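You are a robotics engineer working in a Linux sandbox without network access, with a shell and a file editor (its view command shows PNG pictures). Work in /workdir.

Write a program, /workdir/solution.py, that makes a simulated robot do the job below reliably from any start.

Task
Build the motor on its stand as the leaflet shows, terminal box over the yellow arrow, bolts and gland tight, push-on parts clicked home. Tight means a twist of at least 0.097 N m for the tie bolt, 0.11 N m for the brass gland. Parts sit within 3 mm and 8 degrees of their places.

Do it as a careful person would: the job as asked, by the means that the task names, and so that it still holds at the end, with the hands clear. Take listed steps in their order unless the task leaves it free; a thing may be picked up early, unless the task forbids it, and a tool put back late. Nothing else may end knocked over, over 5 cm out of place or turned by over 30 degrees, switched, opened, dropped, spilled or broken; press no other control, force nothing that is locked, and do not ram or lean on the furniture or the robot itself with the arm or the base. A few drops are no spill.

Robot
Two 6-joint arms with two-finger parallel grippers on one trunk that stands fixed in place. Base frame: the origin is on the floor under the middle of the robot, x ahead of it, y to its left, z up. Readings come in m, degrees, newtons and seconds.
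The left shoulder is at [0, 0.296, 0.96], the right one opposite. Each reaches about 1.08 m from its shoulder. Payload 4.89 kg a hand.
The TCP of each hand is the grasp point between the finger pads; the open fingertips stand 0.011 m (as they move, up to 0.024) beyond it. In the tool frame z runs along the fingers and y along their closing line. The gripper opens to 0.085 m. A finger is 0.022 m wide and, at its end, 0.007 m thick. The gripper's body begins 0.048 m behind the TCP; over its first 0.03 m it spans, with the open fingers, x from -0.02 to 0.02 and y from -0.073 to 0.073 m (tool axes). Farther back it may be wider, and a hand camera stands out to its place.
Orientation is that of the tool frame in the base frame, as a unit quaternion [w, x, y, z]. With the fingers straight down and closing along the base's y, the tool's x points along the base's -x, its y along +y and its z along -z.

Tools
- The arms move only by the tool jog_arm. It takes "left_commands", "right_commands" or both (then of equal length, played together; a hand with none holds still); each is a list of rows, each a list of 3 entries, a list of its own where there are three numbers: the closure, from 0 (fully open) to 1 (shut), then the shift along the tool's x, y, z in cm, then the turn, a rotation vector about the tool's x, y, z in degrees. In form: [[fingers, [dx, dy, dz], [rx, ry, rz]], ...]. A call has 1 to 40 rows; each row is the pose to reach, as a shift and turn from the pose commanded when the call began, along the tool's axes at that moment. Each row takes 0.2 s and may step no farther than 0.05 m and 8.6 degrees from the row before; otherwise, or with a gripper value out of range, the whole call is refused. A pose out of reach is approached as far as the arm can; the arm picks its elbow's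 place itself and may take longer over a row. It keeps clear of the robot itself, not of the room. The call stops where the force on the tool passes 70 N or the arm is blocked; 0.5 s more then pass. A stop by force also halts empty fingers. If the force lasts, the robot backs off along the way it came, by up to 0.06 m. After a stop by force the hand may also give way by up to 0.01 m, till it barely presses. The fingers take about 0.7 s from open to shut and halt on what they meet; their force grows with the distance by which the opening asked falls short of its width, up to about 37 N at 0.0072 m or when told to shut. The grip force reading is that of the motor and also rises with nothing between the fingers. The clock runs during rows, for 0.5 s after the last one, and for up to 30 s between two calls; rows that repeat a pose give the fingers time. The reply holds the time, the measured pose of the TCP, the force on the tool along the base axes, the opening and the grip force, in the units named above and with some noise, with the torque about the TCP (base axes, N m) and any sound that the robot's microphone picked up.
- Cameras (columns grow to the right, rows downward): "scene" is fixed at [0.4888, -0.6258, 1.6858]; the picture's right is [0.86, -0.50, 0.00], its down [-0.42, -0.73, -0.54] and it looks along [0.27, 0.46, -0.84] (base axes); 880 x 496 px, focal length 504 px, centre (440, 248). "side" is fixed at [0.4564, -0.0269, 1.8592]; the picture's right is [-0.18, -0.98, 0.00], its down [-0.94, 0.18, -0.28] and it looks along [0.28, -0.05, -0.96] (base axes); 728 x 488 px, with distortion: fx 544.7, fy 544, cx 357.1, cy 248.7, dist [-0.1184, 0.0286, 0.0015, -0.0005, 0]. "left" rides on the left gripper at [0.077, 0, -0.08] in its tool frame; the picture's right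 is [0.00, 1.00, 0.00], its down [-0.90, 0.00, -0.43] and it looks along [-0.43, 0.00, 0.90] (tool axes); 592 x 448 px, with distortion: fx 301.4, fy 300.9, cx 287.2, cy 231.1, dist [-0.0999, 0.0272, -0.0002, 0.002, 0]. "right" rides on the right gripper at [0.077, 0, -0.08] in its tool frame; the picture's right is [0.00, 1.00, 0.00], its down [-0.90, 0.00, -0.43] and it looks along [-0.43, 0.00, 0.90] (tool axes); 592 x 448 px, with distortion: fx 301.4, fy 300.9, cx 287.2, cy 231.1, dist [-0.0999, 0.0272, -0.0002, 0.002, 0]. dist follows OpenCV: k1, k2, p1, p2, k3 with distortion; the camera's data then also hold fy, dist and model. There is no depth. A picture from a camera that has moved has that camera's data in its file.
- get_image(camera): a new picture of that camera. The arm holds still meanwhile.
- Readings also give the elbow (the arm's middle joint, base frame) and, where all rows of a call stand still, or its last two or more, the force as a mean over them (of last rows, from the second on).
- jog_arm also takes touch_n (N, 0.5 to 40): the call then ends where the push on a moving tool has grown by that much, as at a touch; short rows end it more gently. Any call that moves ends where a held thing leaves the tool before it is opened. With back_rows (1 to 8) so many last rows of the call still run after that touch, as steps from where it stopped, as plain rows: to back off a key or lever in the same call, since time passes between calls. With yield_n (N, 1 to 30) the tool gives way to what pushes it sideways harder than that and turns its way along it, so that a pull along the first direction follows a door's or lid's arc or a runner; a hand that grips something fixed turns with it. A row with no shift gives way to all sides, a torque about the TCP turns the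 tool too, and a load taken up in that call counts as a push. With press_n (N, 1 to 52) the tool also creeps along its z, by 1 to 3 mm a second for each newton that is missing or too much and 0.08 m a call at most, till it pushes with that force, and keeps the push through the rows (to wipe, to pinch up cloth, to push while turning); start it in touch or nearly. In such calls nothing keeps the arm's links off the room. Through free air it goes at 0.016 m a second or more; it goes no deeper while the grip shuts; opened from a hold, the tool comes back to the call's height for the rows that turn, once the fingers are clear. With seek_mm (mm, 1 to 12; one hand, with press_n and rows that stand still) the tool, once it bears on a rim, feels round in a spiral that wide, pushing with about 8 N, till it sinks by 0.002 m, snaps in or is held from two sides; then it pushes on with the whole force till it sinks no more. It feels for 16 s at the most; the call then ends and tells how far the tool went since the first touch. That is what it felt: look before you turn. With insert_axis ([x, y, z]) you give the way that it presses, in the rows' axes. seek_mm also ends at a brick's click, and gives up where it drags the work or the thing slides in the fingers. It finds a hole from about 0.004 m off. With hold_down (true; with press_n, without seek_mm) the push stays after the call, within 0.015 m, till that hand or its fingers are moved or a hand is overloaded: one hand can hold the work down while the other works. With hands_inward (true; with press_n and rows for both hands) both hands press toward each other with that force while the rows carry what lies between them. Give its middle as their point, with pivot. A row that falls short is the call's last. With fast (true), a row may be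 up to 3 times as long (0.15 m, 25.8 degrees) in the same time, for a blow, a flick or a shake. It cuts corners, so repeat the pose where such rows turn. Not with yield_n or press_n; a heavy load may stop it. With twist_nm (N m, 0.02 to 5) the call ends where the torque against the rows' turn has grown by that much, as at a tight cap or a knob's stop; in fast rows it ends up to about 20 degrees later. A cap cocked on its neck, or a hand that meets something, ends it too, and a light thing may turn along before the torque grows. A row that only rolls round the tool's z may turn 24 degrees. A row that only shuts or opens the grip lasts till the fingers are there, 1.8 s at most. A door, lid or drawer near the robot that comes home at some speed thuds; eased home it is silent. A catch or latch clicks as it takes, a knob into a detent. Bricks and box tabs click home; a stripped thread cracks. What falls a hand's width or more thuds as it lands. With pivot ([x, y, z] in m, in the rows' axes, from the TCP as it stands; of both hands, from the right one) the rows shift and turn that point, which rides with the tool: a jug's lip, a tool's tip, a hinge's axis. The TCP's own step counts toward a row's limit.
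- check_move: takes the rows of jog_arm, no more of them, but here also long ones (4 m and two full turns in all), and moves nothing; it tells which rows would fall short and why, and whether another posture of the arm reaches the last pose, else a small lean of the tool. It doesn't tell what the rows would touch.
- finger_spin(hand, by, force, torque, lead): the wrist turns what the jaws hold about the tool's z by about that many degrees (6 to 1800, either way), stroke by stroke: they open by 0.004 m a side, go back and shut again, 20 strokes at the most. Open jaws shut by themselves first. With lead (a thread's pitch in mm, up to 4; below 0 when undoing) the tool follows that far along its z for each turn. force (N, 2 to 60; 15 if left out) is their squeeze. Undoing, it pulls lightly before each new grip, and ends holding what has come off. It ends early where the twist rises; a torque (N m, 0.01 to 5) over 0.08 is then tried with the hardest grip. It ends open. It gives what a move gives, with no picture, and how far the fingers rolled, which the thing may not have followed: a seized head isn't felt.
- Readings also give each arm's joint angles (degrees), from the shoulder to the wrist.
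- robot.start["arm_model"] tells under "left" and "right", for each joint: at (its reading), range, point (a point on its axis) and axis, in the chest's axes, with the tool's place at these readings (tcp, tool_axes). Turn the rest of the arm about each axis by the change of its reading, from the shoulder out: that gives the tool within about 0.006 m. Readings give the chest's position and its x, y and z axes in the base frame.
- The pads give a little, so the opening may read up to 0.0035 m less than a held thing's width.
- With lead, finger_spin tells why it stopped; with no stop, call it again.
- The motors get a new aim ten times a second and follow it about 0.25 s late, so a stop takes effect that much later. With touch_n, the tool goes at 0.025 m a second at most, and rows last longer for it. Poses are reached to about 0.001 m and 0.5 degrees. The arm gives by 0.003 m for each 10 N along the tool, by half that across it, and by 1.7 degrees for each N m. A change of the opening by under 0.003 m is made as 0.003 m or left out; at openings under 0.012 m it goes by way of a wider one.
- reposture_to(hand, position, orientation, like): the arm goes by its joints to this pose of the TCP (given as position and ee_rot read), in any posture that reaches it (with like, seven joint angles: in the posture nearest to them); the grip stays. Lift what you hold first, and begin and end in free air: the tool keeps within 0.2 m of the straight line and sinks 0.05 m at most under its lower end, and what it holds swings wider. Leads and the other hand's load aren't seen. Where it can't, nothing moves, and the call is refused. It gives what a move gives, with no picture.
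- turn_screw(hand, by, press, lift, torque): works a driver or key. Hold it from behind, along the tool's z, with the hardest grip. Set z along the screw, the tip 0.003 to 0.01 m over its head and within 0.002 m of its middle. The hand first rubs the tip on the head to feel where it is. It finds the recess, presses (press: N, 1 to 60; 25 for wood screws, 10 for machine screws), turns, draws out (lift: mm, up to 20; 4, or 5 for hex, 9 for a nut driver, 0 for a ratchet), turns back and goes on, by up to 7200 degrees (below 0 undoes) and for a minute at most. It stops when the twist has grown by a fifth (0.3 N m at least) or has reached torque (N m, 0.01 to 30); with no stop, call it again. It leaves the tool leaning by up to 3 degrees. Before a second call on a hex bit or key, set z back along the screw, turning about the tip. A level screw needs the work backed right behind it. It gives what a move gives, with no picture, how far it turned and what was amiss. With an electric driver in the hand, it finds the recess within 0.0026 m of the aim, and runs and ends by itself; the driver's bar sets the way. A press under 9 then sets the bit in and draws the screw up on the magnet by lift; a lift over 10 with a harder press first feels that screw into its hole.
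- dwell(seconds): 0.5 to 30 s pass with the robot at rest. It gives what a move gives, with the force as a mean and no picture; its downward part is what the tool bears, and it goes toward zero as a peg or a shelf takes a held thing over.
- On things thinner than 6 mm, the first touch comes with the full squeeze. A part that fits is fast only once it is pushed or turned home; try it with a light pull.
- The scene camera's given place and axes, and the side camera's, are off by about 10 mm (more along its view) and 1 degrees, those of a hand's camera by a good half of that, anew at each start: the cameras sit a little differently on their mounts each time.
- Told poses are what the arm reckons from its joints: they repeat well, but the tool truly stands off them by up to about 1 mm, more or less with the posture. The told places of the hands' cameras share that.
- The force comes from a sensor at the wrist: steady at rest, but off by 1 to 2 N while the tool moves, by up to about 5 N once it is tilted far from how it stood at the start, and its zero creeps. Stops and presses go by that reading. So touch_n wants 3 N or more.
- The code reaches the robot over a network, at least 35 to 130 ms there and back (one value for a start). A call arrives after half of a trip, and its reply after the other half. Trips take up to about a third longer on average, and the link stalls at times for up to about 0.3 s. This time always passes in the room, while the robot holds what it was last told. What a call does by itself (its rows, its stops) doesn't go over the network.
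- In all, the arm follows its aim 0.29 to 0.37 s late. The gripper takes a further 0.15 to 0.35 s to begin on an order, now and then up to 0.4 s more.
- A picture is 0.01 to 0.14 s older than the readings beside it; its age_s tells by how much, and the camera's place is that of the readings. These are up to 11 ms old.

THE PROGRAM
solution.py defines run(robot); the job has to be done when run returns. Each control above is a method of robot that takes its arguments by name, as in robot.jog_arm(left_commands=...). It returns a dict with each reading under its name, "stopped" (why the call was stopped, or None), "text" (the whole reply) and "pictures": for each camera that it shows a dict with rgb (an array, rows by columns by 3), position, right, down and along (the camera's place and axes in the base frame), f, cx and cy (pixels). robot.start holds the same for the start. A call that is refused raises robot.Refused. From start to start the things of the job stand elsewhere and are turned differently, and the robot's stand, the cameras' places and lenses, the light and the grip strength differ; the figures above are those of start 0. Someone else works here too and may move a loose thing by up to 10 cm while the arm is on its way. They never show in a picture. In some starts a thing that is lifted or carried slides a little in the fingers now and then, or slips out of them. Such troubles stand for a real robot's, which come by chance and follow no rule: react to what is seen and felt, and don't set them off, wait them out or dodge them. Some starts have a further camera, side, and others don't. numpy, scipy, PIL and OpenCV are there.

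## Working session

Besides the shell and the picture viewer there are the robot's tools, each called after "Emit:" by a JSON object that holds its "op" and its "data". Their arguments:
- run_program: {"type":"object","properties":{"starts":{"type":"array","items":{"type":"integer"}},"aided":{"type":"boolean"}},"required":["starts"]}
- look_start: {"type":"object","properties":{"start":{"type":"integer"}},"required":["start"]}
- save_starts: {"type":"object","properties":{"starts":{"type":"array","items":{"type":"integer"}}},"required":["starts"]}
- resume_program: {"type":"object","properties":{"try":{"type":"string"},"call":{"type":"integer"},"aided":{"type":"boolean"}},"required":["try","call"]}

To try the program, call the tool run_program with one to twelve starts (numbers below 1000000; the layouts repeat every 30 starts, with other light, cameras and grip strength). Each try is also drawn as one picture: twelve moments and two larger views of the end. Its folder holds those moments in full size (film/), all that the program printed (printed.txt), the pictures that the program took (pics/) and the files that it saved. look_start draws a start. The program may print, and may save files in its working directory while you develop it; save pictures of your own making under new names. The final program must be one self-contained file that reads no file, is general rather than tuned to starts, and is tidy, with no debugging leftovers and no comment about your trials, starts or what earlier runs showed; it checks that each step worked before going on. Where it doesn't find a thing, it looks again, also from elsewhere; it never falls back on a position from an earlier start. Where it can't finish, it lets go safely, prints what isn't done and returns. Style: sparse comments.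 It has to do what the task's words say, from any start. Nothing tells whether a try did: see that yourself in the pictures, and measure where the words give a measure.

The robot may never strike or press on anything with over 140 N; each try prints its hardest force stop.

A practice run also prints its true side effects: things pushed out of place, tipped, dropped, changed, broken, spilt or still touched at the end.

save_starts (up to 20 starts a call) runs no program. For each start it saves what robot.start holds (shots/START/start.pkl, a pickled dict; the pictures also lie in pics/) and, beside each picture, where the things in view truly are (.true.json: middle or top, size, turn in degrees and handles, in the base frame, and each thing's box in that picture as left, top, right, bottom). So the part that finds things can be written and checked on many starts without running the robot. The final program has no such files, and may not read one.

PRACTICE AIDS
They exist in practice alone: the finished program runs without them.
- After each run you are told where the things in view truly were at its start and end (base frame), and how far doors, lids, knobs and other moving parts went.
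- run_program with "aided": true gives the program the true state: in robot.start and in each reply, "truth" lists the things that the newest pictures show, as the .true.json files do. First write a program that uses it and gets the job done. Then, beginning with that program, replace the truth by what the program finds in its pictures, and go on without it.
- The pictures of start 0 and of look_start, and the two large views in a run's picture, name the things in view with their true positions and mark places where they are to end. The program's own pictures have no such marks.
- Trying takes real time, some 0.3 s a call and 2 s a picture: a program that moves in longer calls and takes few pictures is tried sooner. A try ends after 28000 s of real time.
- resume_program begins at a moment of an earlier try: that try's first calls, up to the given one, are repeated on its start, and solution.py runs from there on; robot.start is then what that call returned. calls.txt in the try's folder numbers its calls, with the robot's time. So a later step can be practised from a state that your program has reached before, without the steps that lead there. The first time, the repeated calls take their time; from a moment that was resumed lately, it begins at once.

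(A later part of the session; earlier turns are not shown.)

Emit:
{"op": "run_program", "data": {"starts": [1167,1169,1172,1174,1176,1177,1180,1185,1189,1191,1194,1198]}}

```text
start 1167: the program ran to its end; ended at 3612 s after 1855 calls; force stops 0; side effects: none; picture: runs/048_start1167/film.png
truly, at the start (base frame, m): motor flange middle [0.653, 0.28, 0.735], turned 136.0 degrees; stator frame middle [0.959, 0.37, 0.765], turned 68.0 degrees; rear shield middle [0.767, 0.594, 0.738], turned -113.0 degrees; small rotor middle [0.604, 0.029, 0.813], turned -77.0 degrees; sealed bearing middle [0.66, 0.041, 0.752], turned -89.0 degrees; sealed bearing middle [0.662, -0.019, 0.752], turned -89.0 degrees; preload washer middle [0.663, -0.079, 0.749], turned -89.0 degrees; shaft seal middle [0.664, -0.134, 0.751], turned -89.0 degrees; motor capacitor middle [0.941, 0.182, 0.753], turned 122.0 degrees; terminal block middle [0.957, -0.058, 0.742], turned -122.0 degrees; tie bolt middle [0.847, -0.034, 0.784], turned -89.0 degrees; tie bolt middle [0.848, -0.082, 0.784], turned -89.0 degrees; tie bolt middle [0.849, -0.13, 0.784], turned -89.0 degrees; tie bolt middle [0.85, -0.178, 0.784], turned -89.0 degrees; brass gland middle [0.715, 0.096, 0.735], turned -179.0 degrees; terminal box lid middle [0.835, 0.079, 0.746], turned -24.0 degrees
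truly, at the end (base frame, m): motor flange middle [0.82, 0.2, 0.77], turned 90.0 degrees; stator frame middle [0.798, 0.219, 0.808], turned -90.0 degrees; rear shield middle [0.821, 0.199, 0.856], turned 180.0 degrees; small rotor middle [0.821, 0.199, 0.825], turned -48.0 degrees; sealed bearing middle [0.821, 0.2, 0.778], turned -75.0 degrees; sealed bearing middle [0.82, 0.199, 0.853], turned -66.0 degrees; preload washer middle [0.82, 0.2, 0.86], turned -60.0 degrees; shaft seal middle [0.821, 0.199, 0.873], turned -32.0 degrees; motor capacitor middle [0.821, 0.273, 0.804], turned 77.0 degrees; terminal block middle [0.74, 0.2, 0.811], turned -91.0 degrees; tie bolt middle [0.856, 0.164, 0.819], turned -132.0 degrees; tie bolt middle [0.785, 0.235, 0.819], turned -124.0 degrees; tie bolt middle [0.856, 0.235, 0.819], turned -74.0 degrees; tie bolt middle [0.785, 0.165, 0.819], turned -131.0 degrees; brass gland middle [0.739, 0.158, 0.828], turned 149.0 degrees; terminal box lid middle [0.739, 0.2, 0.823], turned -91.0 degrees
Trouble: the gland slipped out of the fingers.
The motor is built.

start 1169: the program ran to its end; ended at 3723 s after 1835 calls; force stops 0; side effects: none; picture: runs/048_start1169/film.png
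truly, at the start (base frame, m): motor flange middle [0.702, 0.322, 0.735], turned 105.0 degrees; stator frame middle [0.929, 0.293, 0.765], turned -150.0 degrees; rear shield middle [0.731, 0.575, 0.738], turned 93.0 degrees; small rotor middle [0.747, -0.005, 0.754], turned -68.0 degrees; sealed bearing middle [0.685, -0.06, 0.752], turned -90.0 degrees; sealed bearing middle [0.685, -0.12, 0.752], turned -90.0 degrees; preload washer middle [0.685, -0.18, 0.749], turned -90.0 degrees; shaft seal middle [0.685, -0.235, 0.751], turned -90.0 degrees; motor capacitor middle [0.897, -0.087, 0.763], turned -156.0 degrees; terminal block middle [0.772, 0.207, 0.741], turned -76.0 degrees; tie bolt middle [0.87, -0.14, 0.784], turned -90.0 degrees; tie bolt middle [0.87, -0.188, 0.784], turned -90.0 degrees; tie bolt middle [0.87, -0.236, 0.784], turned -90.0 degrees; tie bolt middle [0.87, -0.284, 0.784], turned -90.0 degrees; brass gland middle [0.634, -0.365, 0.735], turned -12.0 degrees; terminal box lid middle [0.966, -0.102, 0.736], turned -94.0 degrees
truly, at the end (base frame, m): motor flange middle [0.82, 0.1, 0.77], turned 90.0 degrees; stator frame middle [0.798, 0.119, 0.808], turned -90.0 degrees; rear shield middle [0.821, 0.1, 0.856], turned 89.0 degrees; small rotor middle [0.82, 0.1, 0.825], turned -72.0 degrees; sealed bearing middle [0.82, 0.1, 0.778], turned -75.0 degrees; sealed bearing middle [0.82, 0.1, 0.853], turned -71.0 degrees; preload washer middle [0.82, 0.1, 0.86], turned -71.0 degrees; shaft seal middle [0.821, 0.1, 0.873], turned -45.0 degrees; motor capacitor middle [0.821, 0.174, 0.804], turned 143.0 degrees; terminal block middle [0.739, 0.1, 0.811], turned -90.0 degrees; tie bolt middle [0.855, 0.064, 0.819], turned -136.0 degrees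; tie bolt middle [0.785, 0.135, 0.819], turned 180.0 degrees; tie bolt middle [0.856, 0.135, 0.819], turned -134.0 degrees; tie bolt middle [0.785, 0.065, 0.819], turned -72.0 degrees; brass gland middle [0.739, 0.059, 0.828], turned 149.0 degrees; terminal box lid middle [0.739, 0.101, 0.823], turned -90.0 degrees
The motor is built.

start 1172: the program ran to its end; ended at 4065 s after 2045 calls; force stops 0; side effects: none; picture: runs/048_start1172/film.png
truly, at the start (base frame, m): motor flange middle [0.814, 0.276, 0.735], turned -21.0 degrees; stator frame middle [1.004, 0.255, 0.765], turned 80.0 degrees; rear shield middle [0.721, 0.441, 0.738], turned -104.0 degrees; small rotor middle [0.778, 0.056, 0.813], turned -155.0 degrees; sealed bearing middle [0.727, -0.095, 0.752], turned -91.0 degrees; sealed bearing middle [0.726, -0.155, 0.752], turned -91.0 degrees; preload washer middle [0.726, -0.215, 0.749], turned -91.0 degrees; shaft seal middle [0.725, -0.27, 0.751], turned -91.0 degrees; motor capacitor middle [0.704, 0.04, 0.753], turned -129.0 degrees; terminal block middle [0.729, -0.314, 0.752], turned -92.0 degrees; tie bolt middle [0.911, -0.177, 0.784], turned -91.0 degrees; tie bolt middle [0.911, -0.225, 0.784], turned -91.0 degrees; tie bolt middle [0.91, -0.273, 0.784], turned -91.0 degrees; tie bolt middle [0.909, -0.321, 0.784], turned -91.0 degrees; brass gland middle [0.844, -0.08, 0.745], turned 179.0 degrees; terminal box lid middle [0.699, -0.428, 0.736], turned 152.0 degrees
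truly, at the end (base frame, m): motor flange middle [0.87, 0.05, 0.77], turned 0.0 degrees; stator frame middle [0.848, 0.069, 0.808], turned -91.0 degrees; rear shield middle [0.871, 0.049, 0.856], turned 179.0 degrees; small rotor middle [0.871, 0.05, 0.825], turned -159.0 degrees; sealed bearing middle [0.87, 0.05, 0.778], turned -75.0 degrees; sealed bearing middle [0.87, 0.05, 0.853], turned -74.0 degrees; preload washer middle [0.871, 0.05, 0.86], turned -59.0 degrees; shaft seal middle [0.871, 0.05, 0.873], turned -76.0 degrees; motor capacitor middle [0.871, 0.124, 0.804], turned 154.0 degrees; terminal block middle [0.789, 0.05, 0.811], turned -91.0 degrees; tie bolt middle [0.905, 0.014, 0.819], turned -130.0 degrees; tie bolt middle [0.835, 0.085, 0.819], turned -118.0 degrees; tie bolt middle [0.906, 0.085, 0.819], turned -64.0 degrees; tie bolt middle [0.835, 0.015, 0.819], turned -66.0 degrees; brass gland middle [0.789, 0.008, 0.828], turned 150.0 degrees; terminal box lid middle [0.789, 0.05, 0.823], turned 90.0 degrees
Trouble: the fingers did not close on the capacitor.
The motor is built.

start 1174: the program ran to its end; ended at 3631 s after 1898 calls; force stops 0; side effects: none; picture: runs/048_start1174/film.png
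truly, at the start (base frame, m): motor flange middle [0.726, 0.199, 0.735], turned 127.0 degrees; stator frame middle [0.948, 0.147, 0.765], turned -5.0 degrees; rear shield middle [0.685, 0.39, 0.738], turned -132.0 degrees; small rotor middle [0.698, -0.009, 0.813], turned -180.0 degrees; sealed bearing middle [0.694, -0.155, 0.752], turned -90.0 degrees; sealed bearing middle [0.695, -0.215, 0.752], turned -90.0 degrees; preload washer middle [0.695, -0.275, 0.749], turned -90.0 degrees; shaft seal middle [0.695, -0.33, 0.751], turned -90.0 degrees; motor capacitor middle [0.967, -0.485, 0.753], turned 173.0 degrees; terminal block middle [0.677, -0.462, 0.742], turned 159.0 degrees; tie bolt middle [0.88, -0.234, 0.784], turned -90.0 degrees; tie bolt middle [0.88, -0.282, 0.784], turned -90.0 degrees; tie bolt middle [0.88, -0.33, 0.784], turned -90.0 degrees; tie bolt middle [0.88, -0.378, 0.784], turned -90.0 degrees; brass gland middle [0.646, -0.281, 0.738], turned -96.0 degrees; terminal box lid middle [1.01, -0.304, 0.736], turned -48.0 degrees
truly, at the end (base frame, m): motor flange middle [0.82, 0.0, 0.77], turned 89.0 degrees; stator frame middle [0.798, 0.019, 0.808], turned -91.0 degrees; rear shield middle [0.82, 0.0, 0.856], turned 180.0 degrees; small rotor middle [0.82, 0.0, 0.825], turned 165.0 degrees; sealed bearing middle [0.82, 0.0, 0.778], turned -90.0 degrees; sealed bearing middle [0.82, 0.0, 0.853], turned -75.0 degrees; preload washer middle [0.82, 0.0, 0.86], turned -75.0 degrees; shaft seal middle [0.821, 0.0, 0.873], turned -28.0 degrees; motor capacitor middle [0.82, 0.074, 0.804], turned -81.0 degrees; terminal block middle [0.739, 0.001, 0.811], turned 89.0 degrees; tie bolt middle [0.855, -0.036, 0.819], turned -140.0 degrees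; tie bolt middle [0.785, 0.036, 0.819], turned -127.0 degrees; tie bolt middle [0.856, 0.035, 0.819], turned -76.0 degrees; tie bolt middle [0.784, -0.035, 0.819], turned -75.0 degrees; brass gland middle [0.739, -0.041, 0.828], turned 151.0 degrees; terminal box lid middle [0.739, 0.001, 0.823], turned -90.0 degrees
Trouble: the fingers did not close on the capacitor.
The motor is built.

start 1176: the program ran to its end; ended at 3757 s after 1798 calls; force stops 0; side effects: none; picture: runs/048_start1176/film.png
truly, at the start (base frame, m): motor flange middle [0.758, 0.344, 0.735], turned -66.0 degrees; stator frame middle [0.944, 0.305, 0.765], turned 169.0 degrees; rear shield middle [0.753, 0.527, 0.738], turned -42.0 degrees; small rotor middle [0.754, 0.005, 0.747], turned 93.0 degrees; sealed bearing middle [0.673, -0.068, 0.752], turned -88.0 degrees; sealed bearing middle [0.675, -0.128, 0.752], turned -88.0 degrees; preload washer middle [0.676, -0.188, 0.749], turned -88.0 degrees; shaft seal middle [0.678, -0.243, 0.751], turned -88.0 degrees; motor capacitor middle [0.937, -0.299, 0.74], turned 87.0 degrees; terminal block middle [0.783, 0.224, 0.742], turned 69.0 degrees; tie bolt middle [0.86, -0.142, 0.784], turned -88.0 degrees; tie bolt middle [0.862, -0.19, 0.784], turned -88.0 degrees; tie bolt middle [0.863, -0.238, 0.784], turned -88.0 degrees; tie bolt middle [0.865, -0.286, 0.784], turned -88.0 degrees; brass gland middle [0.932, -0.33, 0.735], turned 76.0 degrees; terminal box lid middle [0.701, 0.162, 0.736], turned 41.0 degrees
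truly, at the end (base frame, m): motor flange middle [0.82, 0.1, 0.77], turned -90.0 degrees; stator frame middle [0.798, 0.119, 0.808], turned -90.0 degrees; rear shield middle [0.82, 0.1, 0.856], turned -90.0 degrees; small rotor middle [0.82, 0.1, 0.825], turned -115.0 degrees; sealed bearing middle [0.82, 0.1, 0.778], turned -67.0 degrees; sealed bearing middle [0.82, 0.1, 0.853], turned -57.0 degrees; preload washer middle [0.821, 0.1, 0.86], turned -100.0 degrees; shaft seal middle [0.821, 0.1, 0.873], turned -14.0 degrees; motor capacitor middle [0.821, 0.174, 0.804], turned 59.0 degrees; terminal block middle [0.739, 0.1, 0.811], turned 90.0 degrees; tie bolt middle [0.855, 0.065, 0.819], turned -134.0 degrees; tie bolt middle [0.785, 0.136, 0.819], turned 175.0 degrees; tie bolt middle [0.856, 0.135, 0.819], turned -134.0 degrees; tie bolt middle [0.784, 0.065, 0.819], turned -149.0 degrees; brass gland middle [0.739, 0.058, 0.828], turned 152.0 degrees; terminal box lid middle [0.739, 0.1, 0.823], turned 90.0 degrees
The motor is built.

start 1177: the program ran to its end; ended at 3337 s after 1746 calls; force stops 0; side effects: none; picture: runs/048_start1177/film.png
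truly, at the start (base frame, m): motor flange middle [0.681, 0.113, 0.735], turned -148.0 degrees; stator frame middle [0.924, 0.282, 0.765], turned 162.0 degrees; rear shield middle [0.703, 0.309, 0.738], turned -22.0 degrees; small rotor middle [0.968, -0.038, 0.813], turned 9.0 degrees; sealed bearing middle [0.669, -0.044, 0.752], turned -88.0 degrees; sealed bearing middle [0.671, -0.104, 0.752], turned -88.0 degrees; preload washer middle [0.674, -0.164, 0.749], turned -88.0 degrees; shaft seal middle [0.676, -0.219, 0.751], turned -88.0 degrees; motor capacitor middle [0.721, -0.178, 0.763], turned 162.0 degrees; terminal block middle [0.629, -0.379, 0.742], turned 156.0 degrees; tie bolt middle [0.857, -0.117, 0.784], turned -88.0 degrees; tie bolt middle [0.859, -0.165, 0.784], turned -88.0 degrees; tie bolt middle [0.861, -0.213, 0.784], turned -88.0 degrees; tie bolt middle [0.863, -0.261, 0.784], turned -88.0 degrees; brass gland middle [0.927, -0.114, 0.735], turned 172.0 degrees; terminal box lid middle [0.797, -0.406, 0.736], turned 128.0 degrees
truly, at the end (base frame, m): motor flange middle [0.82, 0.1, 0.77], turned 180.0 degrees; stator frame middle [0.798, 0.119, 0.808], turned -91.0 degrees; rear shield middle [0.82, 0.1, 0.856], turned -1.0 degrees; small rotor middle [0.82, 0.1, 0.825], turned 21.0 degrees; sealed bearing middle [0.82, 0.1, 0.778], turned -75.0 degrees; sealed bearing middle [0.82, 0.1, 0.853], turned 1.0 degrees; preload washer middle [0.82, 0.1, 0.86], turned -63.0 degrees; shaft seal middle [0.82, 0.1, 0.873], turned -58.0 degrees; motor capacitor middle [0.821, 0.174, 0.804], turned 102.0 degrees; terminal block middle [0.739, 0.101, 0.811], turned 89.0 degrees; tie bolt middle [0.855, 0.065, 0.819], turned -135.0 degrees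; tie bolt middle [0.785, 0.136, 0.819], turned 178.0 degrees; tie bolt middle [0.856, 0.135, 0.819], turned -132.0 degrees; tie bolt middle [0.784, 0.065, 0.819], turned -70.0 degrees; brass gland middle [0.739, 0.059, 0.828], turned 150.0 degrees; terminal box lid middle [0.739, 0.101, 0.823], turned 89.0 degrees
The motor is built.

start 1180: the program ran to its end; ended at 2432 s after 1195 calls; force stops 0; side effects: none; picture: runs/048_start1180/film.png
truly, at the start (base frame, m): motor flange middle [0.669, 0.178, 0.735], turned -97.0 degrees; stator frame middle [0.954, 0.302, 0.765], turned -25.0 degrees; rear shield middle [0.744, 0.397, 0.738], turned -25.0 degrees; small rotor middle [0.749, -0.081, 0.757], turned 132.0 degrees; sealed bearing middle [0.685, 0.04, 0.752], turned -90.0 degrees; sealed bearing middle [0.685, -0.02, 0.752], turned -90.0 degrees; preload washer middle [0.685, -0.08, 0.749], turned -90.0 degrees; shaft seal middle [0.685, -0.135, 0.751], turned -90.0 degrees; motor capacitor middle [0.626, -0.174, 0.753], turned -50.0 degrees; terminal block middle [0.749, 0.036, 0.752], turned 93.0 degrees; tie bolt middle [0.87, -0.04, 0.784], turned -90.0 degrees; tie bolt middle [0.87, -0.088, 0.784], turned -90.0 degrees; tie bolt middle [0.87, -0.136, 0.784], turned -90.0 degrees; tie bolt middle [0.87, -0.184, 0.784], turned -90.0 degrees; brass gland middle [0.673, -0.281, 0.735], turned 118.0 degrees; terminal box lid middle [0.974, 0.07, 0.736], turned -74.0 degrees
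truly, at the end (base frame, m): motor flange middle [0.82, 0.2, 0.77], turned -90.0 degrees; stator frame middle [0.798, 0.219, 0.808], turned -90.0 degrees; rear shield middle [0.821, 0.2, 0.856], turned 0.0 degrees; small rotor middle [0.821, 0.2, 0.825], turned 102.0 degrees; sealed bearing middle [0.821, 0.2, 0.778], turned -157.0 degrees; sealed bearing middle [0.821, 0.2, 0.853], turned -15.0 degrees; preload washer middle [0.822, 0.2, 0.86], turned 36.0 degrees; shaft seal middle [0.694, -0.142, 0.746], turned -135.0 degrees; motor capacitor middle [0.626, -0.174, 0.753], turned -50.0 degrees; terminal block middle [0.75, 0.037, 0.752], turned 93.0 degrees; tie bolt middle [0.856, 0.165, 0.819], turned -144.0 degrees; tie bolt middle [0.871, -0.087, 0.784], turned -91.0 degrees; tie bolt middle [0.87, -0.135, 0.784], turned -91.0 degrees; tie bolt middle [0.87, -0.183, 0.784], turned -91.0 degrees; brass gland middle [0.673, -0.281, 0.735], turned 118.0 degrees; terminal box lid middle [0.788, 0.5, 0.736], turned -60.0 degrees
Trouble: the fingers did not close on the bearing.
Trouble: the fingers did not close on the washer.
Trouble: the fingers did not close on the washer.
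Trouble: the fingers did not close on the washer.
Trouble: the washer sits badly in the fingers.
Trouble: the fingers did not close on the washer.
Trouble: the first bolt is not tight.
Trouble: the first bolt is not tight.
Trouble: the first bolt is not tight.
Trouble: the first bolt is not tight.
Trouble: the first bolt is not tight.
Trouble: the first bolt is not tight.
Trouble: the first bolt is not tight.
Trouble: the first bolt is not tight.
Trouble: the first bolt is not tight.
Trouble: the first bolt is not tight.
Trouble: the first bolt is not tight.
Trouble: the first bolt is not tight.
Stopped, as the first bolt is not tight. Not done: first bolt, second bolt, third bolt, fourth bolt, capacitor, block, gland, lid, seal, fan, collar, cowl.

start 1185: the program ran to its end; ended at 3236 s after 1575 calls; force stops 0; side effects: none; picture: runs/048_start1185/film.png
truly, at the start (base frame, m): motor flange middle [0.731, 0.142, 0.735], turned 163.0 degrees; stator frame middle [0.916, 0.289, 0.765], turned 8.0 degrees; rear shield middle [0.753, 0.292, 0.738], turned -8.0 degrees; small rotor middle [0.823, -0.236, 0.757], turned 126.0 degrees; sealed bearing middle [0.735, -0.06, 0.752], turned -90.0 degrees; sealed bearing middle [0.735, -0.12, 0.752], turned -90.0 degrees; preload washer middle [0.735, -0.18, 0.749], turned -90.0 degrees; shaft seal middle [0.735, -0.235, 0.751], turned -90.0 degrees; motor capacitor middle [0.862, 0.004, 0.753], turned 122.0 degrees; terminal block middle [0.666, -0.213, 0.742], turned 100.0 degrees; tie bolt middle [0.92, -0.14, 0.784], turned -90.0 degrees; tie bolt middle [0.92, -0.188, 0.784], turned -90.0 degrees; tie bolt middle [0.92, -0.236, 0.784], turned -90.0 degrees; tie bolt middle [0.92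, -0.284, 0.784], turned -90.0 degrees; brass gland middle [0.996, -0.256, 0.735], turned -32.0 degrees; terminal box lid middle [1.044, -0.063, 0.736], turned 4.0 degrees
truly, at the end (base frame, m): motor flange middle [0.87, 0.1, 0.77], turned 180.0 degrees; stator frame middle [0.848, 0.119, 0.808], turned -91.0 degrees; rear shield middle [0.87, 0.099, 0.856], turned -1.0 degrees; small rotor middle [0.87, 0.099, 0.825], turned 128.0 degrees; sealed bearing middle [0.87, 0.099, 0.778], turned -74.0 degrees; sealed bearing middle [0.87, 0.099, 0.853], turned -78.0 degrees; preload washer middle [0.87, 0.099, 0.86], turned -77.0 degrees; shaft seal middle [0.734, -0.237, 0.751], turned -90.0 degrees; motor capacitor middle [0.87, 0.174, 0.804], turned -28.0 degrees; terminal block middle [0.666, -0.213, 0.742], turned 100.0 degrees; tie bolt middle [0.905, 0.064, 0.819], turned -138.0 degrees; tie bolt middle [0.835, 0.135, 0.819], turned -124.0 degrees; tie bolt middle [0.905, 0.135, 0.819], turned -75.0 degrees; tie bolt middle [0.834, 0.064, 0.819], turned -71.0 degrees; brass gland middle [0.996, -0.256, 0.735], turned -32.0 degrees; terminal box lid middle [1.044, -0.063, 0.736], turned 4.0 degrees
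Trouble: there is no way to move the block.
Trouble: there is no way to move the block.
Trouble: there is no way to move the block.
Trouble: there is no way to move the block.
Trouble: there is no way to move the block.
Trouble: there is no way to move the block.
Trouble: there is no way to move the block.
Trouble: there is no way to move the block.
Trouble: there is no way to move the block.
Trouble: there is no way to move the block.
Trouble: there is no way to move the block.
Trouble: there is no way to move the block.
Stopped, as there is no way to move the block. Not done: block, gland, lid, seal, fan, collar, cowl.

start 1189: the program ran to its end; ended at 3977 s after 1938 calls; force stops 0; side effects: none; picture: runs/048_start1189/film.png
truly, at the start (base frame, m): motor flange middle [0.725, 0.383, 0.735], turned -37.0 degrees; stator frame middle [0.944, 0.28, 0.765], turned 36.0 degrees; rear shield middle [0.756, 0.583, 0.738], turned 27.0 degrees; small rotor middle [0.69, 0.168, 0.813], turned 147.0 degrees; sealed bearing middle [0.725, 0.002, 0.752], turned -93.0 degrees; sealed bearing middle [0.722, -0.057, 0.752], turned -93.0 degrees; preload washer middle [0.719, -0.117, 0.749], turned -93.0 degrees; shaft seal middle [0.716, -0.172, 0.751], turned -93.0 degrees; motor capacitor middle [0.981, -0.294, 0.753], turned -137.0 degrees; terminal block middle [0.761, 0.163, 0.736], turned 114.0 degrees; tie bolt middle [0.906, -0.086, 0.784], turned -93.0 degrees; tie bolt middle [0.903, -0.134, 0.784], turned -93.0 degrees; tie bolt middle [0.901, -0.182, 0.784], turned -93.0 degrees; tie bolt middle [0.899, -0.23, 0.784], turned -93.0 degrees; brass gland middle [0.766, 0.08, 0.735], turned 111.0 degrees; terminal box lid middle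 [0.978, -0.127, 0.736], turned -103.0 degrees
truly, at the end (base frame, m): motor flange middle [0.87, 0.15, 0.77], turned -91.0 degrees; stator frame middle [0.848, 0.169, 0.808], turned -91.0 degrees; rear shield middle [0.87, 0.15, 0.856], turned -1.0 degrees; small rotor middle [0.87, 0.15, 0.825], turned 148.0 degrees; sealed bearing middle [0.87, 0.15, 0.778], turned -91.0 degrees; sealed bearing middle [0.87, 0.15, 0.853], turned -76.0 degrees; preload washer middle [0.87, 0.15, 0.86], turned -148.0 degrees; shaft seal middle [0.87, 0.15, 0.873], turned -73.0 degrees; motor capacitor middle [0.871, 0.224, 0.804], turned 177.0 degrees; terminal block middle [0.789, 0.15, 0.811], turned -91.0 degrees; tie bolt middle [0.905, 0.114, 0.819], turned -134.0 degrees; tie bolt middle [0.835, 0.186, 0.819], turned -60.0 degrees; tie bolt middle [0.906, 0.185, 0.819], turned 169.0 degrees; tie bolt middle [0.834, 0.115, 0.819], turned -131.0 degrees; brass gland middle [0.789, 0.109, 0.828], turned 150.0 degrees; terminal box lid middle [0.789, 0.151, 0.823], turned -91.0 degrees
Trouble: the block sits badly in the fingers.
The motor is built.

start 1191: the program ran to its end; ended at 3740 s after 1831 calls; force stops 0; side effects: none; picture: runs/048_start1191/film.png
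truly, at the start (base frame, m): motor flange middle [0.704, 0.143, 0.735], turned 112.0 degrees; stator frame middle [0.901, 0.202, 0.765], turned 13.0 degrees; rear shield middle [0.677, 0.309, 0.738], turned 79.0 degrees; small rotor middle [0.78, -0.122, 0.813], turned 3.0 degrees; sealed bearing middle [0.666, -0.183, 0.752], turned -89.0 degrees; sealed bearing middle [0.667, -0.243, 0.752], turned -89.0 degrees; preload washer middle [0.668, -0.303, 0.749], turned -89.0 degrees; shaft seal middle [0.669, -0.358, 0.751], turned -89.0 degrees; motor capacitor middle [0.614, -0.034, 0.753], turned 79.0 degrees; terminal block middle [0.957, -0.163, 0.742], turned -165.0 degrees; tie bolt middle [0.853, -0.26, 0.784], turned -89.0 degrees; tie bolt middle [0.854, -0.308, 0.784], turned -89.0 degrees; tie bolt middle [0.854, -0.356, 0.784], turned -89.0 degrees; tie bolt middle [0.855, -0.404, 0.784], turned -89.0 degrees; brass gland middle [0.954, -0.238, 0.735], turned -43.0 degrees; terminal box lid middle [0.954, -0.013, 0.736], turned 36.0 degrees
truly, at the end (base frame, m): motor flange middle [0.82, 0.0, 0.77], turned 90.0 degrees; stator frame middle [0.798, 0.019, 0.808], turned -91.0 degrees; rear shield middle [0.82, 0.0, 0.856], turned 89.0 degrees; small rotor middle [0.82, 0.0, 0.825], turned 17.0 degrees; sealed bearing middle [0.82, 0.0, 0.778], turned -90.0 degrees; sealed bearing middle [0.82, 0.0, 0.853], turned -59.0 degrees; preload washer middle [0.82, 0.0, 0.86], turned -74.0 degrees; shaft seal middle [0.821, 0.0, 0.873], turned -62.0 degrees; motor capacitor middle [0.82, 0.074, 0.804], turned 18.0 degrees; terminal block middle [0.739, 0.001, 0.811], turned -91.0 degrees; tie bolt middle [0.855, -0.036, 0.819], turned 167.0 degrees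; tie bolt middle [0.785, 0.035, 0.819], turned -125.0 degrees; tie bolt middle [0.856, 0.035, 0.819], turned -75.0 degrees; tie bolt middle [0.784, -0.035, 0.819], turned -73.0 degrees; brass gland middle [0.739, -0.041, 0.828], turned 150.0 degrees; terminal box lid middle [0.739, 0.001, 0.823], turned 89.0 degrees
The motor is built.

start 1194: the program ran to its end; ended at 4282 s after 2073 calls; force stops 0; side effects: none; picture: runs/048_start1194/film.png
truly, at the start (base frame, m): motor flange middle [0.752, 0.218, 0.735], turned 161.0 degrees; stator frame middle [0.935, 0.318, 0.765], turned 93.0 degrees; rear shield middle [0.762, 0.441, 0.738], turned 123.0 degrees; small rotor middle [0.831, -0.216, 0.757], turned -168.0 degrees; sealed bearing middle [0.735, -0.06, 0.752], turned -90.0 degrees; sealed bearing middle [0.735, -0.12, 0.752], turned -90.0 degrees; preload washer middle [0.735, -0.18, 0.749], turned -90.0 degrees; shaft seal middle [0.735, -0.235, 0.751], turned -90.0 degrees; motor capacitor middle [1.026, -0.075, 0.753], turned -54.0 degrees; terminal block middle [0.984, -0.069, 0.736], turned -84.0 degrees; tie bolt middle [0.92, -0.14, 0.784], turned -90.0 degrees; tie bolt middle [0.92, -0.188, 0.784], turned -90.0 degrees; tie bolt middle [0.92, -0.236, 0.784], turned -90.0 degrees; tie bolt middle [0.92, -0.284, 0.784], turned -90.0 degrees; brass gland middle [0.668, -0.05, 0.735], turned -95.0 degrees; terminal box lid middle [0.74, 0.034, 0.736], turned 36.0 degrees
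truly, at the end (base frame, m): motor flange middle [0.87, 0.1, 0.77], turned 180.0 degrees; stator frame middle [0.848, 0.119, 0.808], turned -91.0 degrees; rear shield middle [0.871, 0.1, 0.856], turned 89.0 degrees; small rotor middle [0.871, 0.099, 0.825], turned 61.0 degrees; sealed bearing middle [0.87, 0.1, 0.778], turned -76.0 degrees; sealed bearing middle [0.871, 0.1, 0.853], turned -77.0 degrees; preload washer middle [0.87, 0.099, 0.86], turned -74.0 degrees; shaft seal middle [0.871, 0.099, 0.873], turned -90.0 degrees; motor capacitor middle [0.871, 0.174, 0.804], turned -115.0 degrees; terminal block middle [0.79, 0.101, 0.811], turned -90.0 degrees; tie bolt middle [0.906, 0.064, 0.819], turned -135.0 degrees; tie bolt middle [0.835, 0.135, 0.819], turned -120.0 degrees; tie bolt middle [0.906, 0.135, 0.819], turned 169.0 degrees; tie bolt middle [0.835, 0.065, 0.819], turned -129.0 degrees; brass gland middle [0.789, 0.059, 0.828], turned 180.0 degrees; terminal box lid middle [0.789, 0.101, 0.823], turned 89.0 degrees
Trouble: the flange slipped out of the fingers.
Trouble: the shield slipped out of the fingers.
Trouble: the shield sits badly in the fingers.
Trouble: the block slipped out of the fingers.
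Trouble: the block sits badly in the fingers.
Trouble: the block sits badly in the fingers.
The motor is built.

start 1198: the program ran to its end; ended at 3785 s after 1826 calls; force stops 0; side effects: none; picture: runs/048_start1198/film.png
truly, at the start (base frame, m): motor flange middle [0.709, 0.253, 0.735], turned 8.0 degrees; stator frame middle [0.89, 0.267, 0.765], turned -165.0 degrees; rear shield middle [0.703, 0.447, 0.738], turned -129.0 degrees; small rotor middle [0.962, -0.371, 0.813], turned 142.0 degrees; sealed bearing middle [0.682, -0.09, 0.752], turned -90.0 degrees; sealed bearing middle [0.681, -0.15, 0.752], turned -90.0 degrees; preload washer middle [0.681, -0.21, 0.749], turned -90.0 degrees; shaft seal middle [0.681, -0.265, 0.751], turned -90.0 degrees; motor capacitor middle [0.701, 0.059, 0.753], turned 76.0 degrees; terminal block middle [0.977, -0.202, 0.742], turned -47.0 degrees; tie bolt middle [0.866, -0.171, 0.784], turned -90.0 degrees; tie bolt middle [0.866, -0.219, 0.784], turned -90.0 degrees; tie bolt middle [0.866, -0.267, 0.784], turned -90.0 degrees; tie bolt middle [0.865, -0.315, 0.784], turned -90.0 degrees; brass gland middle [0.679, -0.373, 0.735], turned 151.0 degrees; terminal box lid middle [0.952, 0.057, 0.736], turned 20.0 degrees
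truly, at the end (base frame, m): motor flange middle [0.82, 0.05, 0.77], turned -1.0 degrees; stator frame middle [0.798, 0.069, 0.808], turned -90.0 degrees; rear shield middle [0.821, 0.05, 0.856], turned 180.0 degrees; small rotor middle [0.82, 0.05, 0.825], turned 175.0 degrees; sealed bearing middle [0.82, 0.05, 0.778], turned -76.0 degrees; sealed bearing middle [0.821, 0.05, 0.853], turned -76.0 degrees; preload washer middle [0.82, 0.05, 0.86], turned -72.0 degrees; shaft seal middle [0.82, 0.05, 0.873], turned -51.0 degrees; motor capacitor middle [0.821, 0.124, 0.804], turned 9.0 degrees; terminal block middle [0.74, 0.051, 0.811], turned -91.0 degrees; tie bolt middle [0.855, 0.014, 0.819], turned 168.0 degrees; tie bolt middle [0.785, 0.086, 0.819], turned -180.0 degrees; tie bolt middle [0.856, 0.085, 0.819], turned -128.0 degrees; tie bolt middle [0.784, 0.015, 0.819], turned -67.0 degrees; brass gland middle [0.739, 0.008, 0.828], turned 134.0 degrees; terminal box lid middle [0.739, 0.05, 0.823], turned 89.0 degrees
Trouble: the second bolt slipped out of the fingers.
The motor is built.
```

```bash
cd /workdir; ls runs/048_start1180 runs/048_start1180/film; head -3 runs/048_start1180/calls.txt; grep -n -c . runs/048_start1180/calls.txt; cat tmp/pl.py; cat src/40_hand.py | sed -n '/def wrench/,/^$/p'
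```

```text
runs/048_start1180:
calls.txt
film
film.png
pics
printed.txt
solution.py

runs/048_start1180/film:
00_0s.png
01_41s.png
02_137s.png
03_205s.png
04_393s.png
05_560s.png
06_862s.png
07_1192s.png
08_1465s.png
09_1715s.png
10_2110s.png
11_2432s.png
1 3.4 s jog_arm
2 7.0 s jog_arm
3 7.1 s get_image
1195
import glob,json,os,sys
import numpy as np
from PIL import Image, ImageDraw
run=glob.glob(f'/workdir/runs/*{sys.argv[1]}')[-1]
num=lambda f:int(os.path.basename(f).split('_')[0])
fs=sorted(glob.glob(run+'/pics/*.png'),key=num)
if sys.argv[2]=='list':
    for f in fs:
        if num(f)>=int(sys.argv[3]) and num(f)<=int(sys.argv[4]):
            j=json.load(open(f[:-4]+'.json')); print(os.path.basename(f)[:-4], (np.array(j['position'])*1000).round().astype(int), np.round(j['along'],2)+0.0)
else:
    box=tuple(map(int,sys.argv[2].split(','))); w,h=box[2]-box[0],box[3]-box[1]; s=float(sys.argv[3]); w,h=int(w*s),int(h*s)
    ks=list(map(int,sys.argv[4:])); cols=max(1,1800//w)
    W=Image.new('RGB',(min(cols,len(ks))*w,-(-len(ks)//cols)*h))
    for i,k in enumerate(ks):
        f=[f for f in fs if num(f)==k][0]
        im=Image.open(f).convert('RGB').crop(box).resize((w,h),Image.LANCZOS); ImageDraw.Draw(im).text((5,5),os.path.basename(f),fill='red'); W.paste(im,((i%cols)*w,(i//cols)*h))
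    W.save('/workdir/tmp/a.png')
    def wrench(self, tool, centre, screw, stroke, step):
        """One stroke round an upright screw with the hardest grip, step by step (degrees), and back with open fingers.
        Returns whether it stuck fast: the twist is high, or the corners force the fingers apart."""
        self.jog(route(self.arc(self.pose, tool)) + [tool] * 3)
        idle, idle_twist = self.read('force'), self.read('wrist_torque')[2]
        poses, least, stuck = [tool], np.inf, False
        angles = np.r_[np.linspace(0, step, step // 8 + 2)[1:], step, step]
        self.set_fingers(0)
        if abs(self.opening - screw.flats) > 4 * MM:
            self.set_fingers(screw.flats + 9 * MM)
            raise Trouble('the fingers did not close on the hexagon')
        while len(poses) <= stroke / step and not stuck:
            give = np.clip(self.read('force') - idle, -6, 6) * (0.1, 0.1, 0) * MM
            least, centre = min(least, self.opening), centre + give
            rows = [swung(shifted(poses[-1], give - a / 360 * screw.pitch * Z), Z, -a, centre) for a in angles]
            self.jog(rows, origin=poses[-1])
            poses.append(rows[-1])
            forced_apart = least < screw.flats + 0.9 * MM and self.opening > least + 0.7 * MM
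            stuck = forced_apart or self.read('wrist_torque')[2] - idle_twist > FIRM_TWIST
            note('twist', step, f"{self.read('wrist_torque')[2] - idle_twist:.3f}", self.read('force') - idle, self.opening / MM, stuck)
        self.set_fingers(screw.flats + 9 * MM)
        self.jog(route(poses[::-1]))
        return stuck
```

View /workdir/runs/048_start1180/film.png

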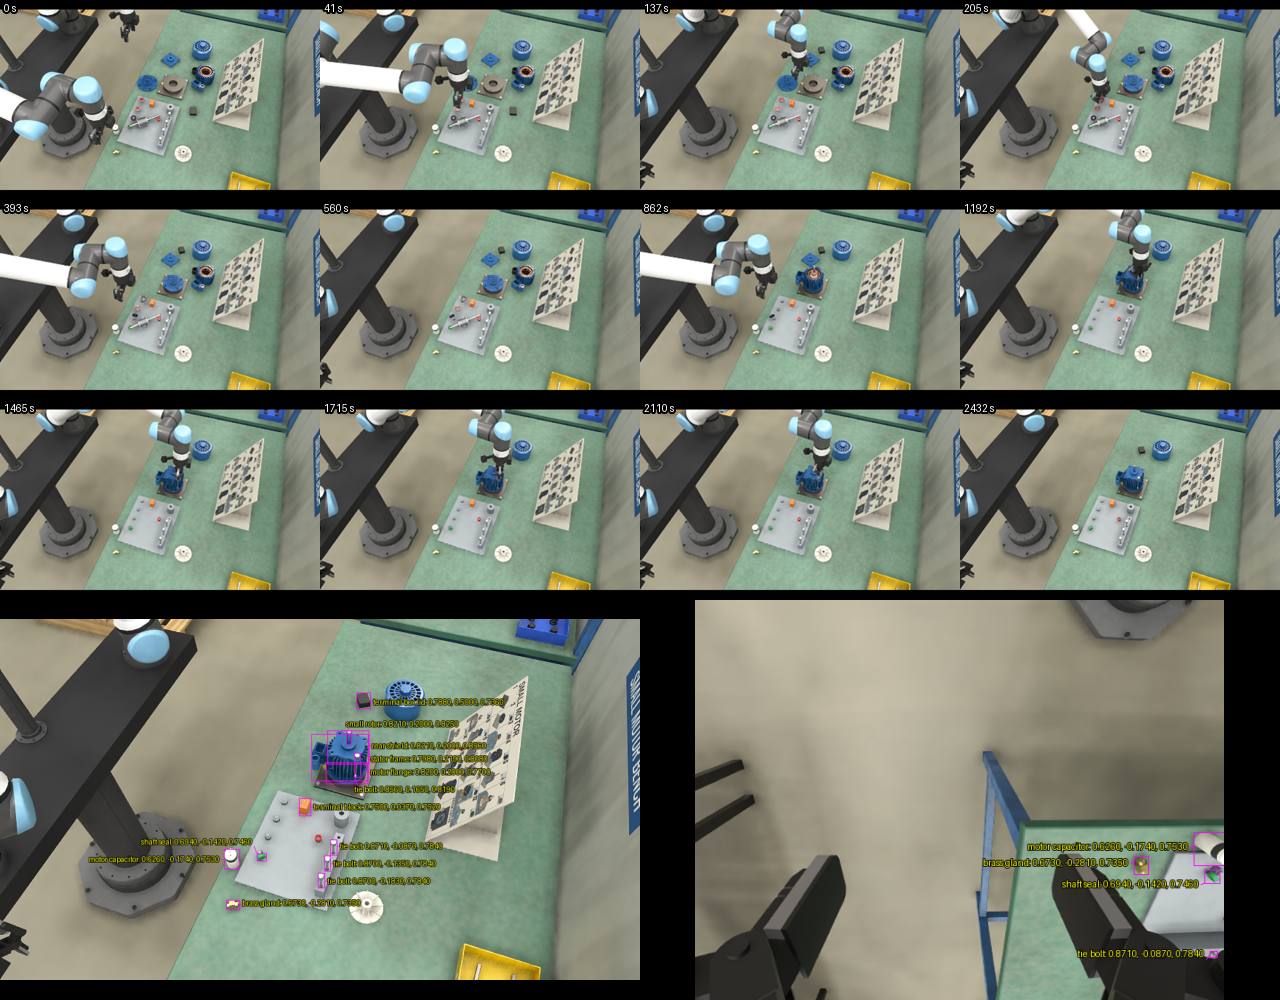

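View /workdir/runs/048_start1185/film.png

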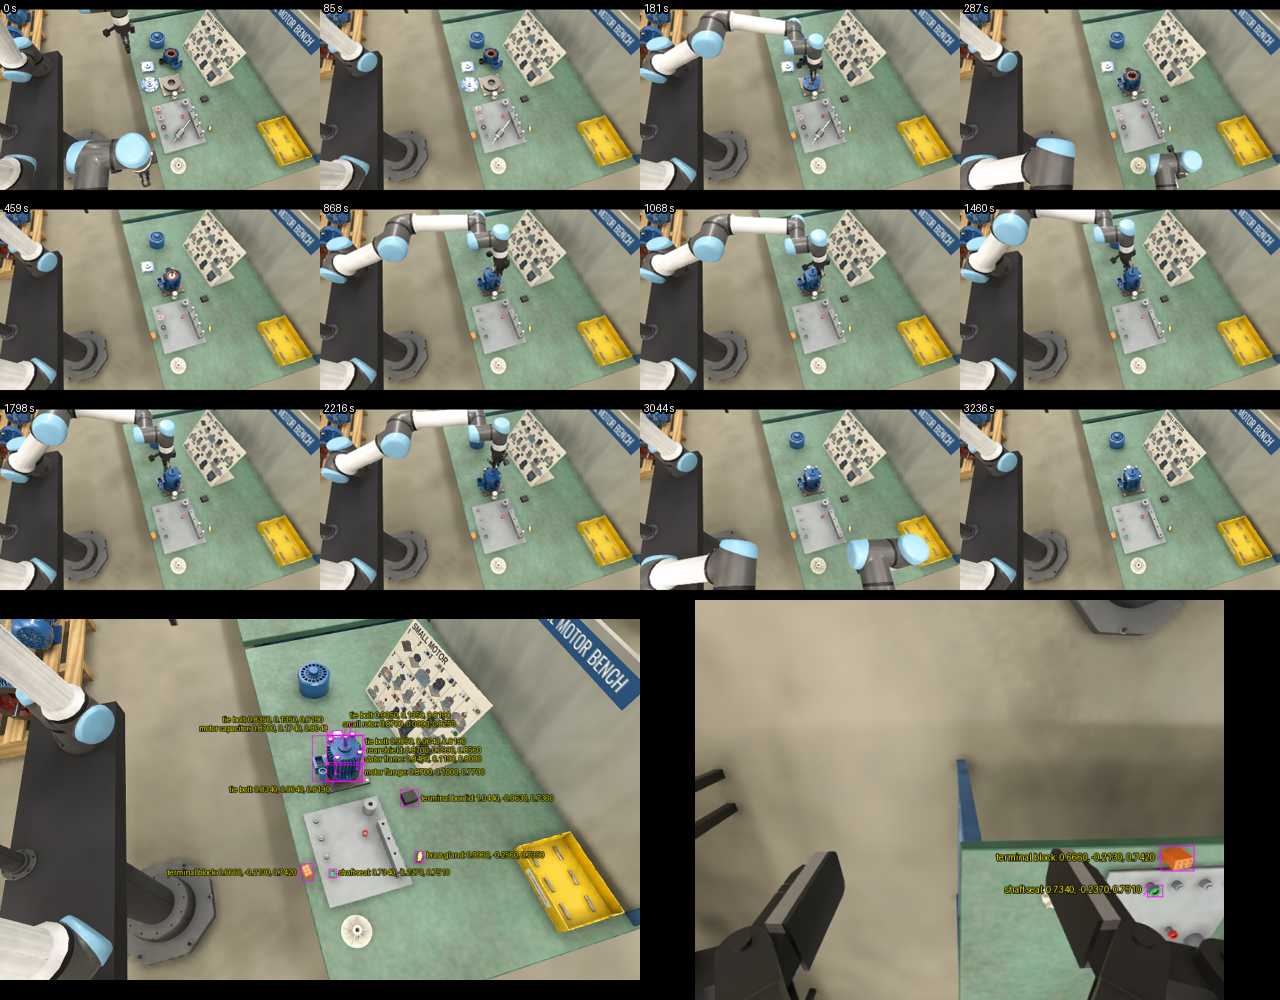

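```bash
cd /workdir; cat src/60_plan.py
```

```text
# ---------------------------------------------------------------- room for the hand

FINE = 1 * MM
MARGINS = (1, 3, 6, 10)
TIP_COSTS, BODY_COSTS = (np.inf, 4, 1.2, 0.3), (np.inf, 30, 3, 0.6)
STEEPEST = 53
# The least rating of a fit, and that for a bolt in a known place, of which little shows.
SURE, FAINT = 0.65, 0.38


class Thing:
    def __init__(self, name, pose, lost=False):
        self.name, self.kind, self.pose, self.lost = name, name.split()[-1], pose, lost
        self.shape, self.loose = SHAPES[self.kind], name not in ('tray', 'stand')
        self.least_rating = FAINT if self.kind == 'bolt' else SURE
        self.seen_by, self.tried = None, []

    @property
    def middle(self):
        return carry(self.pose, self.shape.middle)


class Relief:
    """The height of all that stands on the bench, widened by each of the margins."""

    def __init__(self, ground, things):
        heights = ground.copy()
        for shape, pose in things:
            points = carry(pose, shape.dense).astype(np.float32)
            np.maximum.at(heights, cell_of(points, FINE, heights.shape), points[:, 2])
        self.bare, self.levels = heights, []
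        for margin, grow in zip(MARGINS, np.diff(MARGINS, prepend=0)):
            heights = cv2.dilate(heights, disc(grow))
            self.levels.append(heights + (0.6 + 0.25 * margin) * MM)
        self.coarse = cv2.dilate(heights[::10, ::10], disc(1))
        self.far = cv2.dilate(self.coarse, disc(5))

    def crowding(self, tools, opening):
        """For each tool pose, a cost that grows as the hand comes nearer to anything."""
        total, tools = np.zeros(len(tools)), tools.astype(np.float32)
        for points, costs in zip(hand_points(round(opening / MM)), (TIP_COSTS, BODY_COSTS)):
            world = points @ tools[:, :3, :3].transpose(0, 2, 1) + tools[:, None, :3, 3]
            under = self.coarse[cell_of(world, 10 * FINE, self.coarse.shape)]
            owner, index = np.nonzero(world[..., 2] < under + 4 * MM)
            world, cost = world[owner, index], np.zeros(len(tools))
            for level, value in zip(self.levels[::-1], costs[::-1]):
                hit = world[:, 2] < level[cell_of(world, FINE, level.shape)]
                owner, world = owner[hit], world[hit]
                cost[owner] = value
            total += cost
        return total

    def depth(self, points, wide=False):
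        """How far the lowest of the points lies under the heights round it."""
        level = self.far if wide else self.coarse
        return (level[cell_of(points, 10 * FINE, level.shape)] - points[..., 2]).max(-1)


# ---------------------------------------------------------------- grasps

def handles(kind):
    """Places for the pads (mm): point, closing line, width, how far the tips pass and stand beside the point, cost."""
    usual = (0, -7, 7) if kind in ('gland', 'block', 'capacitor', *RINGS) else (0,)

    def across(width, *spots, lines=(90,), cost=0, slides=usual):
        return [((0, 0, z), (*polar(1, a), 0), width, bite, slide, cost + extra)
                for z, bite, extra in spots for a in lines for slide in slides]

    def endwise(height, *bites):
        return [((0, 0, height / 2), (0, 0, sign), height, bite, slide, 1 + (5 - bite) / 1.5)
                for sign in (-1, 1) for bite in bites for slide in usual]

    return {
        'flange': across(42, (15, 4, 0), (16, 2.5, 2), lines=range(0, 90, 15)),
        'bearing': across(32, (5, 4.5, 0), (7, 4, 0.7), (7.5, 2.5, 3)),
        'stator': [((*polar(radius, a), z), (*polar(sign, a), 0), width + slack, 6, 0,
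                    cost + extra + abs(wrapped(a + 90)) / 45)
                   for radius, width, angles, cost in ((36.5, 33.5, QUARTERS, 0), (31.4, 23.7, range(45, 360, 90), 2))
                   for a in angles for sign in (-1, 1) for z, slack, extra in ((57, 0, 0), (62, 2.5, 6))],
        'rotor': across(11.5, (150, 12, 0)) + across(44, (80, 10, 2), (86, 6, 3), (66, 4, 6), (78, 3, 6)),
        'washer': across(30, (2, 3.5, 0), (2.5, 2.5, 1.5), (2.5, 1.2, 6)),
        'shield': across(42, (20, 5, 0), (21, 3, 2), lines=range(0, 90, 15)),
        'bolt': across(13, (92, 6, 0), (94, 3, 2), lines=(30,)) + across(15, (92, 4, 8), lines=(0,))
        + across(15, (92, 3, 8), lines=(0,), slides=(-8.5, 8.5))
        + across(13, (92, 3, 8), lines=(30,), slides=(-8.5, 8.5))
        + across(5.2, (64, 3, 10), lines=(0,), slides=(0, -7, 7)) + across(5.2, (64, 2, 12), lines=(12, 48)),
        'capacitor': across(30, (46, 8, 0), (50, 4, 1), (30, 8, 1), (10, 4, 4)) + endwise(56, 3, -4),
        'block': across(22, (29, 3, 1), (24, 5, 0), (17, 6, 0), (7, 4, 1)) + endwise(34, 5, -4)
        + across(32, (29, 3, 1), (24, 5, 0), (17, 6, 0), lines=(0,), cost=0.3),
        'gland': across(20, (15, 4, 0), (17, 2, 1), lines=(30,)) + across(23, (15, 4, 2), (17, 2, 3), lines=(0,))
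        + endwise(30.3, 3, -1.5),
        'lid': across(36, (19, 2, 2), (16, 3, 1), (11, 5, 0), (6, 3, 1), (3, 2, 2)) + endwise(22, 5)
        + [((0, y, z), X, 44, bite, 0, cost + abs(y) / 8) for y in (-9, 0, 9)
           for z, bite, cost in ((19, 2, 2), (16, 3, 1), (11, 5, 0), (4, 2, 2))],
        'seal': across(22, (4, 4.5, 0), (5, 3.5, 1.5), (5.5, 2, 7)),
        'fan': across(24, (21, 5, 0), (23, 3, 1)),
        'collar': across(18.6, (4, 4.5, 0), (5, 3.5, 1.5), (5.5, 2, 7)),
        'cowl': across(33.2, (80, 6, 0), (82, 4, 1)),
    }[kind]


GAPS = ((8 * MM, 0), (4 * MM, 1.5), (2 * MM, 5))


@functools.cache
def grasps(kind):
    """Tool poses in the part's frame, with the width, the gap to leave on each side and a cost for each."""
    shape, rows = SHAPES[kind], []
    leans = (8, 15, 22, 30, 37) + (() if kind in LEVEL else (45, 52, 60, 75, 90, 105, 120, 135, 150, 165))
    for point, line, width, bite, slide, cost in handles(kind):
        for lean in (0, 180) + leans + tuple(-a for a in leans):
            along = turn(line, lean) @ (X if abs(line[2]) else -Z)
            tip = (point + bite * along + slide * np.cross(line, along)) * MM
            tool = frame(tip - tip_depth(width * MM) * along, np.c_[np.cross(line, along), line, along])
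            for gap, extra in GAPS:
                near = [shape.distance(carry(tool, points)).min()
                        for opening in (width + 2, width + 2 * gap / MM) for points in hand_points(round(opening))]
                if min(near[::2]) > 0.4 * MM and min(near[1::2]) > 4 * MM:
                    rows.append((tool, width * MM, gap, cost + extra + abs(slide) / 2))
    return [np.array(column) for column in zip(*rows)]


def alike(kind, pose):
    """The poses that cannot be told from this one."""
    period = PERIODS.get(kind, 0)
    if not period and abs(pose[2, 2]) < 0.99:
        pose = pose @ frame(rotation=turn(Z, heading(pose[2, :2])))
    return np.array([pose @ frame(rotation=turn(Z, a)) for a in range(0, 360, period or 15)])


class Stop:
    """A pose of a part, with the cheapest way for each hand to hold it there by each grasp.
    With a guide, the part goes into or over that thing for the last `depth` of its way down.
    With skews, wide open fingers may also come that many degrees askew and turn the part as they shut.
    Tool poses like those already tried cost more."""

    def __init__(self, kind, pose, relief, hands, cost=0, guide=None, depth=0, holds=None, skews=(), tried=()):
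        self.cost, self.guide, self.depth, square = cost, guide, depth, alike(kind, pose)
        self.poses = np.vstack([square] + [alike(kind, swung(pose, Z, a, centre_of(kind, pose))) for a in skews])
        self.holds, self.widths, self.gaps, extra = holds or grasps(kind)
        tools = self.poses[:, None] @ self.holds
        lean, tilt = angle(tools[..., :3, 2], -Z), np.abs(90 - angle(tools[..., :3, 1], Z))
        own = np.where((lean < STEEPEST) & (tilt < 35), (lean / 16) ** 2 + (tilt / 10) ** 2 + extra, np.inf)
        own[len(square):] += np.where(self.gaps == GAPS[0][0], 12, np.inf)
        for tool in tried:
            parallel = (np.abs(tools[..., :3, 1] @ tool[:3, 1]) > 0.93) & (tools[..., :3, 2] @ tool[:3, 2] > 0.96)
            own += 6 * (parallel & (norm(tools[..., :3, 3] - tool[:3, 3]) < 15 * MM))
        if kind == 'rotor' and pose[2, 2] < 0.9:
            own[:, self.widths < 0.02] = np.inf  # a lying rotor would swing down from a grip on its shaft
        body = carry(pose, SHAPES[kind].points)
        rise = max(relief.depth(body), 0) + 20 * MM
        costs, possible = np.full((len(hands), *own.shape), np.inf), np.isfinite(own)
        for hand, strain in zip(hands, costs):
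            strain[possible] = hand.strain(tools[possible], relief, rise)
        possible = np.isfinite(costs.min(0))
        for width, gap in set(zip(self.widths, self.gaps)):
            chosen = possible & (self.widths == width) & (self.gaps == gap)
            own[chosen] += np.maximum(*(relief.crowding(tools[chosen], width + slack) for slack in (0, 2 * gap)))
        costs += own
        # Grasps that differ in the gap alone are the same hold, so each takes the best gap of its kin.
        kin = np.unique(self.holds.round(6), axis=0, return_inverse=True)[1].ravel()
        self.choices = [[min((table[:, g].min(), table[:, g].argmin(), g) for g in np.flatnonzero(kin == hold))
                         for hold in range(kin.max() + 1)] for table in costs]
        self.costs = np.array(self.choices)[..., 0]

    def way(self, hand, hold):
        """The part's pose, the tool's pose, the width and the gap."""
        _, k, g = self.choices[hand][hold]
        return self.poses[k], self.poses[k] @ self.holds[g], self.widths[g], self.gaps[g]


def first_move(start, goals, rests):
    """The cheapest chain of carries from start to one of the goals: its cost, and its first hand, hold and stop."""
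    stops = goals + rests
    onward = np.array([stop.cost if stop in goals else np.inf for stop in stops])
    costs, extra = np.array([stop.costs for stop in stops]), np.array([stop.cost for stop in stops])
    for _ in range(3):
        cheapest = (costs + onward[:, None, None]).min(0)
        onward = np.minimum(onward, (costs + cheapest).min((1, 2)) + extra)
    total = costs + onward[:, None, None] + start.costs
    index, hand, hold = np.unravel_index(total.argmin(), total.shape)
    return total.min(), hand, hold, stops[index]
```

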